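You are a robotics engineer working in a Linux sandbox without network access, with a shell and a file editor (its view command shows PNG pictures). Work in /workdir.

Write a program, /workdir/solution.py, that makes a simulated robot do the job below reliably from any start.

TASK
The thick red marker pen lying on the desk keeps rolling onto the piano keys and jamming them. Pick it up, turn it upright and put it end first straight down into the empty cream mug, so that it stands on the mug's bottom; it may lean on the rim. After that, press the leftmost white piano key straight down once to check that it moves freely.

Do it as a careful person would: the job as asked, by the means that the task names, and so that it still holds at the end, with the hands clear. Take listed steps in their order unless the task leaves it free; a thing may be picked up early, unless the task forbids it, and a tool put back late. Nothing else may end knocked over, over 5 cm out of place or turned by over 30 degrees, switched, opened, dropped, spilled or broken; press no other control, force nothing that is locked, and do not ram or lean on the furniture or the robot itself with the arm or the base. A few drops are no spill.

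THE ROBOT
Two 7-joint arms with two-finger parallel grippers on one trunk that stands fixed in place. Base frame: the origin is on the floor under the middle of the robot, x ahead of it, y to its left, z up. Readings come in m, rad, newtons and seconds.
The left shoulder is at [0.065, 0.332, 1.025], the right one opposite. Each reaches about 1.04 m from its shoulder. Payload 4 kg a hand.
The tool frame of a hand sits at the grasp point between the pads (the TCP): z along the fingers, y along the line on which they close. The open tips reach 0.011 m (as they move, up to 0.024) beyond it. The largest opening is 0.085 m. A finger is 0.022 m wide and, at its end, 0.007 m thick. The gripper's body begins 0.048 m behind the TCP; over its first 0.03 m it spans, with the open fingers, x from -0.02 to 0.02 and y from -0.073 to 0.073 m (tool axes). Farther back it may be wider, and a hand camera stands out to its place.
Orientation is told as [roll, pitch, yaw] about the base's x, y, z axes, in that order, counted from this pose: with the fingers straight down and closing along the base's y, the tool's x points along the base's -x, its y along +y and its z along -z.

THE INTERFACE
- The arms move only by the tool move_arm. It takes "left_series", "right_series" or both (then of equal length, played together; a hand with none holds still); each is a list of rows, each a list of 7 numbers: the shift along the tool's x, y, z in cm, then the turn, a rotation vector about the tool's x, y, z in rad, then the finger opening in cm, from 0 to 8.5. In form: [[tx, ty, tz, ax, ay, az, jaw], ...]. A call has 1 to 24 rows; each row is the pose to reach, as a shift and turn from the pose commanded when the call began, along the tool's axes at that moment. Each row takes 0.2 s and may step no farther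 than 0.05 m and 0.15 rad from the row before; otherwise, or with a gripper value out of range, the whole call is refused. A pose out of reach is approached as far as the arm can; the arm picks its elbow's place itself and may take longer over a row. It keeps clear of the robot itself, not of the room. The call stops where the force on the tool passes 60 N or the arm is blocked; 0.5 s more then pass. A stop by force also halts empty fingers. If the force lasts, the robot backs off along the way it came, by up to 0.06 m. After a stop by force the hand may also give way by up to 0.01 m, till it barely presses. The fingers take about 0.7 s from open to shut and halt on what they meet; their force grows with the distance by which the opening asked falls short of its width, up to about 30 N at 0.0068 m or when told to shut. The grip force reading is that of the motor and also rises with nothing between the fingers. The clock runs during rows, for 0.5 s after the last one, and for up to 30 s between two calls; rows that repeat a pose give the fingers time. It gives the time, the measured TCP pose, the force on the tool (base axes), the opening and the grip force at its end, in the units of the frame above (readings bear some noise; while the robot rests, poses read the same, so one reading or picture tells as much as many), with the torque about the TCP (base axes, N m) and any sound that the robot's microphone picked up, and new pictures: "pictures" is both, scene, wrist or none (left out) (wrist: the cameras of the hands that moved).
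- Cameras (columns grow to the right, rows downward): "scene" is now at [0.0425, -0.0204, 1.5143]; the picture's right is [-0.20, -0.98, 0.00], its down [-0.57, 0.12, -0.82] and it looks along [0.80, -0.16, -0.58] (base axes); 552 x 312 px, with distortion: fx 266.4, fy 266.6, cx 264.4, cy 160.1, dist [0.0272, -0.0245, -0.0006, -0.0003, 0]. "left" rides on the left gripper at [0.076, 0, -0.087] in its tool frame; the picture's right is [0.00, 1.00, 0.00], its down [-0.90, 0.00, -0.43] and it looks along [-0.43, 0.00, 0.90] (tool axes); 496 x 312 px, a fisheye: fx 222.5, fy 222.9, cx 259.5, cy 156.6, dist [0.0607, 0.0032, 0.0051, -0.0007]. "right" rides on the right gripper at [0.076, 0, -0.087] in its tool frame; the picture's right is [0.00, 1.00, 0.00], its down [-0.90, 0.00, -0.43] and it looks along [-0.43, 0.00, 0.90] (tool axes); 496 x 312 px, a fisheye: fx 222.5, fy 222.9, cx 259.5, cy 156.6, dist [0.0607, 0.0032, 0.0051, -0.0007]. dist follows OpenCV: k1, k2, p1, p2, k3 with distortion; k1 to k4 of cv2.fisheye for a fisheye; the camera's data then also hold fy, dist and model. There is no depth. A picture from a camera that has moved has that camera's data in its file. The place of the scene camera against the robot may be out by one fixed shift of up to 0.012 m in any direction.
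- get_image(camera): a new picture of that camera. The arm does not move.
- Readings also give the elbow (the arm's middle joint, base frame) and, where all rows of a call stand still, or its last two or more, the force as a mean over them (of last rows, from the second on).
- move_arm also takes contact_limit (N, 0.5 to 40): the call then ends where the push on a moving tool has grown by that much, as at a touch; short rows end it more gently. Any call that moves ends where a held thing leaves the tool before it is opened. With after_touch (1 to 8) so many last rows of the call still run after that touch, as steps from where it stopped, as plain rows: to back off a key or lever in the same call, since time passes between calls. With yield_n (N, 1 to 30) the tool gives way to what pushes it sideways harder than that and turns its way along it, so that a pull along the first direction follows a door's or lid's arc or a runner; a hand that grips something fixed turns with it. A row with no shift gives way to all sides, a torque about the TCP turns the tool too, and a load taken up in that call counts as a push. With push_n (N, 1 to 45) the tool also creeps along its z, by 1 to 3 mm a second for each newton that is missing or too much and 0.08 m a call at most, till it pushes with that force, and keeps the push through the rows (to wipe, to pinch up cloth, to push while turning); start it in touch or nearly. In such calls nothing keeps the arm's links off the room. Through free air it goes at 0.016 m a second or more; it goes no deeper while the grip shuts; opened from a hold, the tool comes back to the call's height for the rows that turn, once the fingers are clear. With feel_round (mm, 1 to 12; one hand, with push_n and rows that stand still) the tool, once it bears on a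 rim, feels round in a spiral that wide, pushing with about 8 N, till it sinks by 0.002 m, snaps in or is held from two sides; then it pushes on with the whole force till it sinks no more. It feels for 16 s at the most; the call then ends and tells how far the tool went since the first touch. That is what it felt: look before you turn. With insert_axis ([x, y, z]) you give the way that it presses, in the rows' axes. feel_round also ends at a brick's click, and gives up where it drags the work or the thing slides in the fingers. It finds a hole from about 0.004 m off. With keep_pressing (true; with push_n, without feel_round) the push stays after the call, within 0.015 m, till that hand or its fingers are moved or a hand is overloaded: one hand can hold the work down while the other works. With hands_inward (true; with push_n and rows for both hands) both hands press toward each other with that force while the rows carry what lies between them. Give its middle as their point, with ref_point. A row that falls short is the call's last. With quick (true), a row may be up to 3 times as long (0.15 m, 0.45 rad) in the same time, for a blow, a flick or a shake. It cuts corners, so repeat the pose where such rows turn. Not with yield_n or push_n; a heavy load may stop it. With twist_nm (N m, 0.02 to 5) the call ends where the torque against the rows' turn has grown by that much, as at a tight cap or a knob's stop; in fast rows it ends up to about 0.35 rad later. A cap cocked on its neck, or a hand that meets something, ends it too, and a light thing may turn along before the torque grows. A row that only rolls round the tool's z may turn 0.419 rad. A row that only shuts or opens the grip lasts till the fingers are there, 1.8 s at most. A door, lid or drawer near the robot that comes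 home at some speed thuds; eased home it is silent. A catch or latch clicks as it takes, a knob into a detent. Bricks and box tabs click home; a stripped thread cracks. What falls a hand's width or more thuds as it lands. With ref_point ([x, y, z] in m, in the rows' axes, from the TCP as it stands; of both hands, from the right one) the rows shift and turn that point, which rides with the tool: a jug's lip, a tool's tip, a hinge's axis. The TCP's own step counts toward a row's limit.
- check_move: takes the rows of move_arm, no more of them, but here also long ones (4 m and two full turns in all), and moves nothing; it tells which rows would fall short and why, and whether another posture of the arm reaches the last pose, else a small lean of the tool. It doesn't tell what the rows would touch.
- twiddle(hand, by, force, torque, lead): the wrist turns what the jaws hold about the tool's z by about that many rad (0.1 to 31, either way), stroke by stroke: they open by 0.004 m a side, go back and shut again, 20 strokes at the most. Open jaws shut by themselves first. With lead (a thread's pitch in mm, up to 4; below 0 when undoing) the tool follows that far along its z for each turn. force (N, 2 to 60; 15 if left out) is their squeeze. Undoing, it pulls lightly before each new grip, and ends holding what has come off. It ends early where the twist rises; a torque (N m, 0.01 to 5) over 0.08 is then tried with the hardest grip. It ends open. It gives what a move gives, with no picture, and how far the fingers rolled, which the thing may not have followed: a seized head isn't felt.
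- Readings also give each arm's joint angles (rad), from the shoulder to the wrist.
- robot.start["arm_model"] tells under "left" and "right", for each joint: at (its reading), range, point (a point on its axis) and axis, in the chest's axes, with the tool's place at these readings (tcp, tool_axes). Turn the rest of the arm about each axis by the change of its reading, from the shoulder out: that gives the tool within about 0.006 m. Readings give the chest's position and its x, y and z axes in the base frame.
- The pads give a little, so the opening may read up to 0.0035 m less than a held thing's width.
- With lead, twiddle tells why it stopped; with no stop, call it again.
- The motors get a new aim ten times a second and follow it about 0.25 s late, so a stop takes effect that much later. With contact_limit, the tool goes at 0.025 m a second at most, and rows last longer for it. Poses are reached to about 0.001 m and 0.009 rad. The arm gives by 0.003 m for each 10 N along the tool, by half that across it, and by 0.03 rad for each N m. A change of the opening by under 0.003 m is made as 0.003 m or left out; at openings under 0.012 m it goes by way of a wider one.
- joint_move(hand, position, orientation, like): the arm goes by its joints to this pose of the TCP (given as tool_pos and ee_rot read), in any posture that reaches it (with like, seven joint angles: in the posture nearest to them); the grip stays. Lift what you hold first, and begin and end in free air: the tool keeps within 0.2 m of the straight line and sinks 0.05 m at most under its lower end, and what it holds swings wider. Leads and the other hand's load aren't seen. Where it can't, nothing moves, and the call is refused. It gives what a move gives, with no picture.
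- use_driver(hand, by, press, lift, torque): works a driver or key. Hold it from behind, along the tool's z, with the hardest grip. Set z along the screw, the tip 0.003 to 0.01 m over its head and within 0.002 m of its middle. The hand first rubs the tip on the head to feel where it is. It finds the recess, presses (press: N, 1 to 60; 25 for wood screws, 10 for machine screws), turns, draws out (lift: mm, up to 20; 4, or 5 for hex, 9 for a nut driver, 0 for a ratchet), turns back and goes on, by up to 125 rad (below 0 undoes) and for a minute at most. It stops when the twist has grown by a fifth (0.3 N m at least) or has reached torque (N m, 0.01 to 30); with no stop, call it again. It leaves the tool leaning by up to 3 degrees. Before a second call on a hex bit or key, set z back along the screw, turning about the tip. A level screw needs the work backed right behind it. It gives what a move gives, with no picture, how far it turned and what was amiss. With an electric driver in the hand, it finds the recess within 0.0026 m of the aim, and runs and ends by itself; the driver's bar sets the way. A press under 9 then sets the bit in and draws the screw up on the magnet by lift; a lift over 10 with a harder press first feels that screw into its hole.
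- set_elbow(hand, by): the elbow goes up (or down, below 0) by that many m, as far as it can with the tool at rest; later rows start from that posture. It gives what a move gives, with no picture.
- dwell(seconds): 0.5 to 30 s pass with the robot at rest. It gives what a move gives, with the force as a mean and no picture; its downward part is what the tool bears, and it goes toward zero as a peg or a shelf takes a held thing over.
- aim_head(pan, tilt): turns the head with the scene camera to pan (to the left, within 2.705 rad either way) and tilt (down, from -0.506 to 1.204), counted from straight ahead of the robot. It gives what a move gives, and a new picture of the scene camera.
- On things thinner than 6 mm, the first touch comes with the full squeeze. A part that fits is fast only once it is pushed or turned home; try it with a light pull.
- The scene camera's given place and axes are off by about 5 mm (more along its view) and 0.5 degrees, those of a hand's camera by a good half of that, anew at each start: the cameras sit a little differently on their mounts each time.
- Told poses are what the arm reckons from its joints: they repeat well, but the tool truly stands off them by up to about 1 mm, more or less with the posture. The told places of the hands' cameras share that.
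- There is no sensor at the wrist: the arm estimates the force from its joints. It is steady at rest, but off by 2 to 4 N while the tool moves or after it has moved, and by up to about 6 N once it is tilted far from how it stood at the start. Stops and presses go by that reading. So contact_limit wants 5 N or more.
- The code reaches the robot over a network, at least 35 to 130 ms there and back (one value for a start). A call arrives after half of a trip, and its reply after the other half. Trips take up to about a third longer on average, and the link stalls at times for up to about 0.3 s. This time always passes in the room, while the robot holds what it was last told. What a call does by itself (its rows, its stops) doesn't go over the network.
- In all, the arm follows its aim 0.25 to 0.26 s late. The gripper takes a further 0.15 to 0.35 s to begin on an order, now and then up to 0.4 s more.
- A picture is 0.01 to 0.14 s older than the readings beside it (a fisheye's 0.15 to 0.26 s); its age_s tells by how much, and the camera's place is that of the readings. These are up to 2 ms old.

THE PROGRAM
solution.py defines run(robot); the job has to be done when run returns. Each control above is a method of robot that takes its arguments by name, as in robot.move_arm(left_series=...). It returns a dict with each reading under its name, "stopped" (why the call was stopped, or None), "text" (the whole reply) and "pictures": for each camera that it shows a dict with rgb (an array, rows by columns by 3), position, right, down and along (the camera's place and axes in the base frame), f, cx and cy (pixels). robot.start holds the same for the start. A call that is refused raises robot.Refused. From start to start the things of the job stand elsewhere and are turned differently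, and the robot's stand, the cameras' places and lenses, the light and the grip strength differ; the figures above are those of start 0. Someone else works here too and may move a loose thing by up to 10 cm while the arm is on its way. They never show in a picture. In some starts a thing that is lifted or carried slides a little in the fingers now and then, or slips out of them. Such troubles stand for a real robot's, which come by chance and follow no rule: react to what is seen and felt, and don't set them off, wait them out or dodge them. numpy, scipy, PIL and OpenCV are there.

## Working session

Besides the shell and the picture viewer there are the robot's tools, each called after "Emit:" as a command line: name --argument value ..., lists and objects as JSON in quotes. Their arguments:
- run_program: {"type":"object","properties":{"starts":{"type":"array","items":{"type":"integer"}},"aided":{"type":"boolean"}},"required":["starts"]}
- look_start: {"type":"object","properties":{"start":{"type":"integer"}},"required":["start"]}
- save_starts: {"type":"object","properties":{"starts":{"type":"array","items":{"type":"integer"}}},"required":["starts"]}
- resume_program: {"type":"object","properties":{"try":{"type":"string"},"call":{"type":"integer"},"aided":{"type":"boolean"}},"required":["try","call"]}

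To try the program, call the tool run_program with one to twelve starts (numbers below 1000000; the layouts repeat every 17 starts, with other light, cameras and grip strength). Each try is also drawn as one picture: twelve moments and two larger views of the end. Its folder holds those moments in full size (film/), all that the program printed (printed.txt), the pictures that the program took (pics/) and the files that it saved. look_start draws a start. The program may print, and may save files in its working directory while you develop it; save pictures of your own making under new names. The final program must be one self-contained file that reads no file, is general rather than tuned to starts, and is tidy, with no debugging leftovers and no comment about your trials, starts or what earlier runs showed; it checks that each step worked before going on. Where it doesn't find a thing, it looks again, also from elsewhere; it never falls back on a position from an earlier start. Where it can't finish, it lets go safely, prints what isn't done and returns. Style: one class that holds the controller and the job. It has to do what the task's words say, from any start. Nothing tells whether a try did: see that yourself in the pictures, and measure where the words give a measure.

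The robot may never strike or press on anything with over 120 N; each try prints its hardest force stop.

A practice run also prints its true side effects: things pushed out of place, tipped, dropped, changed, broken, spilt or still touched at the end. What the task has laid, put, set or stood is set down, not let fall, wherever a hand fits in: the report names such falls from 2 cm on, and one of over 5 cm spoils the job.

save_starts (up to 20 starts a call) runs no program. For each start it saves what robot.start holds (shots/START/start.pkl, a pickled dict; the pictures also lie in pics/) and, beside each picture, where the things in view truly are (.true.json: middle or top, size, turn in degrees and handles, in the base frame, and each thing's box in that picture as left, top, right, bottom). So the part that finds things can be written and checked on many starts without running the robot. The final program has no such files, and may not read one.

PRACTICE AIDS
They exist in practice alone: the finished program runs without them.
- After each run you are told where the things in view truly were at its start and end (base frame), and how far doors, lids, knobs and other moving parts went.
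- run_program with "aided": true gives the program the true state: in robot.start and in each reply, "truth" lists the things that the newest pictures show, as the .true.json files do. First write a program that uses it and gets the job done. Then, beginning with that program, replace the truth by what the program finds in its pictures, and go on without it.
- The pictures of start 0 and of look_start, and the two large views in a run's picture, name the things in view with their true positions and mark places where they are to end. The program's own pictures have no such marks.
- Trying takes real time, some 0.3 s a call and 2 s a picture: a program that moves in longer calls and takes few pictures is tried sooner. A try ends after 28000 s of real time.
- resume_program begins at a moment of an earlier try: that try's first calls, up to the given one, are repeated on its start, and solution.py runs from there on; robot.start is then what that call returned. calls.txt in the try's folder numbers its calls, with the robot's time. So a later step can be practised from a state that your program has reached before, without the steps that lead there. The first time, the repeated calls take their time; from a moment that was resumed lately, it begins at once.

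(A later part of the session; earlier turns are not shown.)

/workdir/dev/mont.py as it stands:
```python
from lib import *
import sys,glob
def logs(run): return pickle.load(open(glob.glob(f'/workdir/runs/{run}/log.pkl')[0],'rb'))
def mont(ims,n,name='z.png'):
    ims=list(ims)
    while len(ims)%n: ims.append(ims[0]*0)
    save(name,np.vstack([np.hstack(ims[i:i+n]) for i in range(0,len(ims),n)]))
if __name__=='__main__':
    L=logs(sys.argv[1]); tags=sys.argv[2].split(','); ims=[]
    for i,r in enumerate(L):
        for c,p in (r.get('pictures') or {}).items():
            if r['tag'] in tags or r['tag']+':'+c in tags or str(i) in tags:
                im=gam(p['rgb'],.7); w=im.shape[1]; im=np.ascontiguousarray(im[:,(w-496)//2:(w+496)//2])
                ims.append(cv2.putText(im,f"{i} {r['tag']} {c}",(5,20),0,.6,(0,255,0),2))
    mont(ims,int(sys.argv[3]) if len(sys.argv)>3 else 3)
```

```bash
cd /workdir/dev; cut -c1-250 ../runs/006_start7/out.txt | sed -n 1,140p; python mont.py 006_start7 insert,lower,pen_stands_in_mug,confirm_pen 3
```

```text
1 survey joint_move left 0 t=8.3 p=[0.4803, 0.3301, 1.1897] F=[1.2, -0.4, 3.0] w=0.0851 q=[-0.01, -0.39, 0.01, 2.25, -0.13, 0.17, 0.15]  
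2 survey joint_move right 0 t=13.1 p=[0.4605, -0.2702, 1.2596] F=[-1.5, -0.3, -5.5] w=0.0851 q=[-0.55, 0.06, 0.17, 1.98, -1.38, 1.64, 2.05]  
3 survey aim_head left 0 t=14.3 p=[0.4803, 0.33, 1.1896] F=[0.3, 0.3, 2.2] w=0.0851 q=[-0.01, -0.39, 0.01, 2.25, -0.13, 0.17, 0.15]  
4 survey pic left ([0.583, 0.23, 0.939], 13.0, 0, [0.87, 0.198, 0.977])
5 survey pic scene ([0.583, 0.23, 0.939], 13.0, 0, [0.87, 0.198, 0.977])
6 survey pic right ([0.583, 0.23, 0.939], 13.0, 0, [0.87, 0.198, 0.977])
       fit_mug [0.6305, [0.8462, 0.1976, 0.9381]]
       fit_mug [0.8318, [0.8449, 0.1993, 0.9381]]
       fit_mug [0.7189, [0.8613, 0.1964, 0.9381]]
       fit_mug [0.6789, [0.8387, 0.1904, 0.9381]]
       find_mug [True, [0.846, 0.197, 0.9381], [0.9511, 0.309, 0.0]]
       fit_lying_pen [0.7453, [0.5819, 0.2351, 0.9468], [0.9787, 0.2055, 0.0]]
       fit_lying_pen [0.6952, [0.5936, 0.2323, 0.9468], [0.9766, 0.2152, 0.0]]
       fit_lying_pen [0.7162, [0.5759, 0.233, 0.9468], [0.9776, 0.2104, 0.0]]
       plan_grasp [1, 0.3491, 0.0, [0.3159, 0.3139, -0.0059, 1.8219, 0.2676, 0.7191, 2.437]]
7 pick joint_move left 0 t=31.9 p=[0.5119, 0.2201, 1.1209] F=[0.4, -1.3, 2.5] w=0.0851 q=[0.29, 0.14, -0.08, 1.52, 0.22, 1.18, 2.52]  
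8 pick move_arm left 4 t=33.3 p=[0.5116, 0.2201, 1.0407] F=[-1.0, -1.8, 2.5] w=0.0425 q=[0.29, 0.18, -0.08, 1.73, 0.24, 0.94, 2.45]  
9 confirm_pen pic left ([0.583, 0.23, 0.939], 13.0, 0, [0.87, 0.198, 0.977])
       fit_lying_pen [0.6362, [0.5723, 0.2292, 0.9468], [0.9732, 0.2299, 0.0]]
10 pick move_arm left 2 t=34.5 p=[0.5153, 0.216, 1.0037] F=[-0.1, 1.2, 0.9] w=0.0425 q=[0.36, 0.23, -0.01, 1.8, 0.26, 0.84, 2.39]  
11 confirm_pen pic left ([0.583, 0.23, 0.939], 13.0, 0, [0.87, 0.198, 0.977])
       fit_lying_pen [0.5605, [0.5694, 0.2272, 0.9468], [0.9781, 0.2079, 0.0]]
12 pick move_arm left 1 t=35.5 p=[0.516, 0.2166, 0.994] F=[0.2, -0.4, 3.1] w=0.0425 q=[0.36, 0.24, -0.02, 1.82, 0.28, 0.8, 2.4]  
13 pick move_arm left 24 t=40.9 p=[0.526, 0.2177, 0.9655] F=[1.6, 0.7, 2.9] w=0.0425 q=[0.35, 0.3, -0.01, 1.85, 0.3, 0.72, 2.38]  
14 pick move_arm left 19 t=44.1 p=[0.5304, 0.219, 0.9548] F=[1.2, 0.3, 1.7] w=0.0425 q=[0.34, 0.32, -0.01, 1.86, 0.3, 0.69, 2.38] stopped in row 13 (left hand): the force on the tool changed by as much as was a 
15 pick move_arm left 2 t=45.0 p=[0.5181, 0.217, 0.9877] F=[0.9, -2.4, 0.5] w=0.0425 q=[0.34, 0.25, -0.03, 1.83, 0.28, 0.78, 2.39]  
16 confirm_pen pic left ([0.612, 0.144, 0.939], -7.0, 162, [0.87, 0.198, 0.977])
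       fit_lying_pen [0.4604, [0.6079, 0.1422, 0.9392], [0.995, -0.0996, 0.0]]
Starting on the pen again: the pen does not lie where it was seen.
17 clear_away move_arm left 8 t=47.5 p=[0.5182, 0.2176, 1.1482] F=[0.1, -1.9, 1.3] w=0.0425 q=[0.31, 0.16, -0.06, 1.42, 0.21, 1.28, 2.52]  
18 survey joint_move left 0 t=55.4 p=[0.48, 0.3301, 1.19] F=[1.1, 0.2, 2.0] w=0.0425 q=[0.02, -0.39, 0.03, 2.25, -0.11, 0.17, 0.13]  
19 survey aim_head left 0 t=56.4 p=[0.4802, 0.3301, 1.1899] F=[1.2, 0.2, 2.1] w=0.0425 q=[0.02, -0.39, 0.03, 2.25, -0.11, 0.17, 0.13]  
20 survey pic left ([0.612, 0.144, 0.939], -7.0, 162, [0.87, 0.198, 0.977])
21 survey pic scene ([0.612, 0.144, 0.939], -7.0, 162, [0.87, 0.198, 0.977])
22 survey pic right ([0.612, 0.144, 0.939], -7.0, 162, [0.87, 0.198, 0.977])
       fit_mug [0.8179, [0.8453, 0.1999, 0.9381]]
       fit_mug [0.7218, [0.8613, 0.1964, 0.9381]]
       fit_mug [0.6844, [0.8387, 0.1904, 0.9381]]
       find_mug [True, [0.8462, 0.1973, 0.9381], [0.9511, 0.309, 0.0]]
       fit_lying_pen [0.7102, [0.6122, 0.1484, 0.9468], [0.9937, -0.1119, 0.0]]
       fit_lying_pen [0.6285, [0.6231, 0.1458, 0.9468], [0.9943, -0.1069, 0.0]]
       fit_lying_pen [0.6688, [0.604, 0.1434, 0.9468], [0.9922, -0.1243, 0.0]]
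       plan_grasp [1, 0.3491, 0.0, [0.377, 0.3968, -0.0116, 1.6942, 0.1483, 0.7191, 2.7715]]
23 pick joint_move left 0 t=67.0 p=[0.5409, 0.1568, 1.1209] F=[-0.4, -1.3, 1.4] w=0.0425 q=[0.36, 0.23, -0.05, 1.42, 0.12, 1.16, 2.81]  
24 pick move_arm left 4 t=68.5 p=[0.5403, 0.1568, 1.0404] F=[1.0, -1.4, 1.8] w=0.0425 q=[0.35, 0.27, -0.06, 1.62, 0.15, 0.92, 2.78]  
25 confirm_pen pic left ([0.612, 0.144, 0.939], -7.0, 162, [0.87, 0.198, 0.977])
       fit_lying_pen [0.5817, [0.5972, 0.1451, 0.9468], [0.9945, -0.1046, 0.0]]
26 pick move_arm left 2 t=69.7 p=[0.5396, 0.1505, 1.0047] F=[-0.4, 1.3, 2.1] w=0.0425 q=[0.37, 0.3, -0.06, 1.7, 0.18, 0.81, 2.72]  
27 confirm_pen pic left ([0.612, 0.144, 0.939], -7.0, 162, [0.87, 0.198, 0.977])
       fit_lying_pen [0.6095, [0.5971, 0.1445, 0.9468], [0.995, -0.0995, 0.0]]
28 pick move_arm left 1 t=70.8 p=[0.5427, 0.1498, 0.9936] F=[0.5, -1.2, 2.7] w=0.0425 q=[0.38, 0.32, -0.06, 1.71, 0.18, 0.78, 2.7]  
29 pick move_arm left 24 t=76.1 p=[0.5533, 0.1496, 0.9644] F=[0.0, -1.1, 0.9] w=0.0425 q=[0.4, 0.38, -0.02, 1.73, 0.18, 0.72, 2.71]  
30 pick move_arm left 18 t=78.6 p=[0.5572, 0.1486, 0.9548] F=[-1.1, -1.4, 2.8] w=0.0425 q=[0.4, 0.4, -0.02, 1.73, 0.18, 0.69, 2.71] stopped in row 10 (left hand): the force on the tool changed by as much as was a 
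31 pick move_arm left 2 t=79.6 p=[0.5446, 0.1496, 0.9875] F=[-0.2, -2.9, -0.2] w=0.0425 q=[0.39, 0.33, -0.03, 1.71, 0.18, 0.78, 2.71]  
32 confirm_pen pic left ([0.612, 0.144, 0.939], -7.0, 162, [0.87, 0.198, 0.977])
       fit_lying_pen [0.6366, [0.6065, 0.1441, 0.9392], [0.9958, -0.092, 0.0]]
33 pick move_arm left 1 t=80.7 p=[0.5543, 0.1483, 0.9813] F=[0.7, -2.1, 1.5] w=0.0425 q=[0.39, 0.35, -0.04, 1.71, 0.17, 0.75, 2.72]  
34 pick move_arm left 7 t=82.6 p=[0.562, 0.1487, 0.9582] F=[-0.1, -0.1, 1.6] w=0.0425 q=[0.38, 0.4, -0.03, 1.72, 0.18, 0.69, 2.7]  
35 pick move_arm left 2 t=84.2 p=[0.5625, 0.149, 0.9583] F=[-1.2, -1.2, 2.3] w=0.0167 q=[0.38, 0.4, -0.03, 1.72, 0.18, 0.7, 2.7]  
       pick [0.9305, [-0.0986, -0.0, 0.056], [-0.9397, 0.0, 0.342]]
36 insert pic scene ([0.611, 0.145, 0.939], -6.0, 162, [0.87, 0.198, 0.977])
37 insert pic right ([0.611, 0.145, 0.939], -6.0, 162, [0.87, 0.198, 0.977])
       fit_mug [0.4383, [0.8766, 0.1929, 0.9305]]
       fit_mug [0.6497, [0.8471, 0.2021, 0.9305]]
       find_mug [True, [0.8462, 0.1973, 0.9381], [0.9511, 0.309, 0.0]]
38 carry move_arm left 24 t=90.2 p=[0.6983, 0.1744, 1.011] F=[-0.3, -0.1, 0.4] w=0.0167 q=[0.33, 0.44, 0.13, 1.74, -0.36, 0.2, 1.78]  
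39 carry move_arm left 22 t=95.1 p=[0.8269, 0.2013, 1.1693] F=[0.2, -2.9, 2.6] w=0.0167 q=[0.01, 0.5, -0.24, 1.48, -1.01, -0.1, 1.1]  
40 insert pic scene ([0.866, 0.193, 1.122], -11.0, 81, [0.87, 0.198, 0.977])
41 insert pic right ([0.866, 0.193, 1.122], -11.0, 81, [0.87, 0.198, 0.977])
       fit_mug [0.6975, [0.8722, 0.1987, 0.9305]]
       fit_mug [0.6488, [0.8465, 0.2009, 0.9305]]
       find_mug [True, [0.8462, 0.1973, 0.9381], [0.9511, 0.309, 0.0]]
42 lower move_arm left 24 t=98.8 p=[0.8268, 0.2007, 1.1299] F=[-0.2, -0.8, 4.4] w=0.0167 q=[-0.16, 0.59, -0.52, 1.55, -0.79, -0.29, 1.01] stopped in row 14 (left hand): the force on the tool changed by as much as was a 
43 insert move_arm left 4 t=100.9 p=[0.8285, 0.2009, 1.1691] F=[0.0, -0.9, 1.8] w=0.0167 q=[0.05, 0.5, -0.17, 1.46, -1.06, -0.05, 1.12]  
44 carry move_arm left 24 t=107.1 p=[0.8273, 0.2007, 1.1697] F=[-0.2, 0.1, 0.6] w=0.0167 q=[-0.01, 0.51, -0.27, 1.48, -1.02, -0.11, 1.12]  
45 carry move_arm left 4 t=108.5 p=[0.8274, 0.2002, 1.1696] F=[-0.4, -0.8, 0.8] w=0.0167 q=[0.01, 0.5, -0.24, 1.47, -1.03, -0.1, 1.12]  
46 insert pic scene ([0.871, 0.192, 1.124], -9.0, 79, [0.869, 0.197, 0.977])
47 insert pic right ([0.871, 0.192, 1.124], -9.0, 79, [0.869, 0.197, 0.977])
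       fit_mug [0.694, [0.8722, 0.1981, 0.9305]]
       fit_mug [0.6693, [0.8462, 0.1999, 0.9305]]
       find_mug [True, [0.8462, 0.1973, 0.9381], [0.9511, 0.309, 0.0]]
48 lower move_arm left 24 t=114.5 p=[0.8276, 0.2012, 1.0815] F=[-0.9, 1.4, 3.6] w=0.0167 q=[-0.22, 0.69, -0.63, 1.6, -0.65, -0.39, 0.94] stopped in row 24 (left hand): the force on the tool changed by as much as was a 
49 insert move_arm left 9 t=116.8 p=[0.827, 0.1999, 1.1695] F=[0.9, 0.2, 2.3] w=0.0167 q=[0.0, 0.5, -0.25, 1.48, -1.0, -0.1, 1.1]  
50 carry move_arm left 24 t=122.3 p=[0.8273, 0.2004, 1.1691] F=[-1.6, -0.7, 1.3] w=0.0167 q=[-0.03, 0.51, -0.29, 1.48, -0.98, -0.11, 1.09]  
51 carry move_arm left 5 t=123.8 p=[0.8276, 0.2008, 1.17] F=[-0.8, 2.0, 1.5] w=0.0167 q=[0.02, 0.5, -0.23, 1.47, -1.01, -0.1, 1.1]  
52 insert pic scene ([0.883, 0.191, 1.132], -9.0, 71, [0.868, 0.197, 0.977])
53 insert pic right ([0.883, 0.19, 1.132], -9.0, 71, [0.868, 0.197, 0.977])
       fit_mug [0.6899, [0.8722, 0.1984, 0.9305]]
       fit_mug [0.6756, [0.8453, 0.2003, 0.9305]]
       find_mug [True, [0.8462, 0.1973, 0.9381], [0.9511, 0.309, 0.0]]
54 lower move_arm left 24 t=129.6 p=[0.8282, 0.201, 1.0813] F=[-0.4, 1.0, 6.1] w=0.0167 q=[-0.24, 0.7, -0.66, 1.6, -0.64, -0.42, 0.96]  
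55 lower move_arm left 1 t=130.4 p=[0.8274, 0.1999, 1.0721] F=[-2.4, -0.5, 6.3] w=0.0167 q=[-0.26, 0.72, -0.68, 1.61, -0.62, -0.42, 0.94]  
56 lower pic scene ([0.884, 0.188, 1.035], -10.0, 70, [0.861, 0.196, 0.977])
57 lower pic right ([0.884, 0.188, 1.035], -10.0, 70, [0.861, 0.196, 0.977])
       fit_mug [0.6633, [0.8594, 0.1939, 0.9305]]
       fit_mug [0.6358, [0.839, 0.199, 0.9305]]
       find_mug [True, [0.8462, 0.1973, 0.9381], [0.9511, 0.309, 0.0]]
58 lower move_arm left 24 t=132.7 p=[0.8276, 0.2002, 1.0711] F=[0.0, -2.0, 3.5] w=0.0167 q=[-0.26, 0.72, -0.68, 1.61, -0.6, -0.42, 0.93] stopped in row 6 (left hand): the force on the tool changed by as much as was as 
59 let_go move_arm left 1 t=133.5 p=[0.8276, 0.2005, 1.0714] F=[-1.5, 0.2, 2.0] w=0.0167 q=[-0.25, 0.72, -0.68, 1.61, -0.61, -0.42, 0.93]  
60 let_go move_arm left 2 t=135.0 p=[0.8279, 0.2005, 1.0715] F=[-2.4, -2.0, 1.8] w=0.0504 q=[-0.24, 0.71, -0.66, 1.61, -0.62, -0.42, 0.94]  
61 let_go move_arm left 8 t=137.2 p=[0.7994, 0.2052, 1.1366] F=[0.6, -2.6, 2.2] w=0.0504 q=[-0.23, 0.53, -0.58, 1.62, -0.76, -0.26, 0.96]  
62 pen_stands_in_mug joint_move left 0 t=141.0 p=[0.6665, 0.1576, 1.1682] F=[1.0, -1.6, 1.0] w=0.0504 q=[0.26, 0.17, -0.01, 1.95, 0.05, -0.2, -0.04]  
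63 pen_stands_in_mug pic left ([0.898, 0.182, 0.995], -33.0, 85, [0.86, 0.196, 0.977])
64 pen_stands_in_mug joint_move left 0 t=142.6 p=[0.6885, 0.286, 1.1686] F=[-0.7, -2.8, 1.9] w=0.0504 q=[0.08, 0.17, 0.02, 1.95, 0.11, -0.2, -0.1]  
65 pen_stands_in_mug pic left ([0.898, 0.182, 0.995], -33.0, 85, [0.86, 0.196, 0.977])
       red_top_in_mug [np.True_]
66 survey joint_move left 0 t=144.9 p=[0.4794, 0.3296, 1.1907] F=[0.7, 0.8, 2.2] w=0.0504 q=[0.01, -0.39, 0.02, 2.25, -0.09, 0.16, 0.1]  
67 survey aim_head left 0 t=146.0 p=[0.4803, 0.33, 1.1905] F=[1.8, 1.5, 2.2] w=0.0504 q=[0.01, -0.39, 0.02, 2.25, -0.09, 0.17, 0.1]  
68 survey pic left ([0.898, 0.182, 0.995], -33.0, 85, [0.86, 0.196, 0.977])
69 survey pic scene ([0.898, 0.182, 0.995], -33.0, 85, [0.86, 0.196, 0.977])
70 survey pic right ([0.898, 0.182, 0.995], -33.0, 85, [0.86, 0.196, 0.977])
       fit_band [0.8125, [0.4258, -0.0172, 0.8917], -0.065]
71 aim_at_key move_arm right 2 t=153.3 p=[0.4603, -0.2698, 1.2596] F=[-1.9, -2.4, -5.3] w=0.0 q=[-0.55, 0.06, 0.17, 1.98, -1.38, 1.64, 2.05]  
72 aim_at_key joint_move right 0 t=158.1 p=[0.4438, -0.0304, 1.1152] F=[0.9, 2.2, 0.9] w=0.0 q=[0.64, 0.42, -0.03, 1.1, 0.01, 1.62, 2.4]  
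73 aim_at_key pic right ([0.898, 0.182, 0.995], -33.0, 85, [0.86, 0.196, 0.977])
       fit_band [0.9498, [0.4177, -0.022, 0.8917], -0.045]
74 aim_at_key move_arm right 1 t=159.2 p=[0.4356, -0.0343, 1.1164] F=[-1.3, -0.4, -1.3] w=0.0 q=[0.64, 0.4, -0.04, 1.12, 0.01, 1.62, 2.42]  
75 aim_at_key pic right ([0.898, 0.182, 0.995], -33.0, 85, [0.86, 0.196, 0.977])
       fit_keys [0.7902, [0.4125, -0.0234, 0.8867], 0.0075]
76 aim_at_key move_arm right 8 t=161.7 p=[0.4323, -0.0637, 1.0111] F=[-0.2, 2.0, -0.4] w=0.0 q=[0.57, 0.39, -0.07, 1.48, 0.03, 1.27, 2.5]  
77 aim_at_key pic right ([0.898, 0.182, 0.995], -33.0, 85, [0.86, 0.196, 0.977])
       fit_keys [0.8964, [0.4142, -0.0236, 0.8862], -0.0066]
78 aim_at_key move_arm right 6 t=163.8 p=[0.433, -0.0351, 0.9356] F=[1.2, 2.6, -1.3] w=0.0 q=[0.63, 0.49, -0.05, 1.58, 0.03, 1.07, 2.45]  
79 aim_at_key pic right ([0.898, 0.182, 0.995], -33.0, 85, [0.86, 0.196, 0.977])
       fit_keys [0.7756, [0.4148, -0.0242, 0.8871], -0.0047]
       seam_offset [-0.0021]
80 aim_at_key move_arm right 1 t=164.7 p=[0.4341, -0.0344, 0.9366] F=[-0.2, 2.3, -1.7] w=0.0 q=[0.63, 0.5, -0.05, 1.57, 0.03, 1.08, 2.45]  
81 press_key move_arm right 24 t=170.1 p=[0.4339, -0.0334, 0.8959] F=[-1.7, 0.0, 3.3] w=0.0 q=[0.63, 0.55, -0.06, 1.63, 0.04, 0.96, 2.44]  ['heard: click']
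82 press_key move_arm right 4 t=171.1 p=[0.4339, -0.0334, 0.896] F=[-0.9, 0.3, 0.5] w=0.0 q=[0.63, 0.55, -0.06, 1.63, 0.04, 0.96, 2.44] stopped in row 2 (right hand): the force on the tool changed by as much as was a 
83 raise_right_hand move_arm right 4 t=172.4 p=[0.4339, -0.0347, 0.9259] F=[0.8, 2.0, -3.8] w=0.0 q=[0.62, 0.51, -0.07, 1.59, 0.04, 1.04, 2.44]  
84 raise_right_hand move_arm right 9 t=174.8 p=[0.434, -0.0326, 1.1402] F=[-1.6, 0.6, -0.8] w=0.0 q=[0.63, 0.4, -0.07, 1.04, 0.03, 1.69, 2.45]  
Done: the pen stands in the mug, and the leftmost key moves freely.
```

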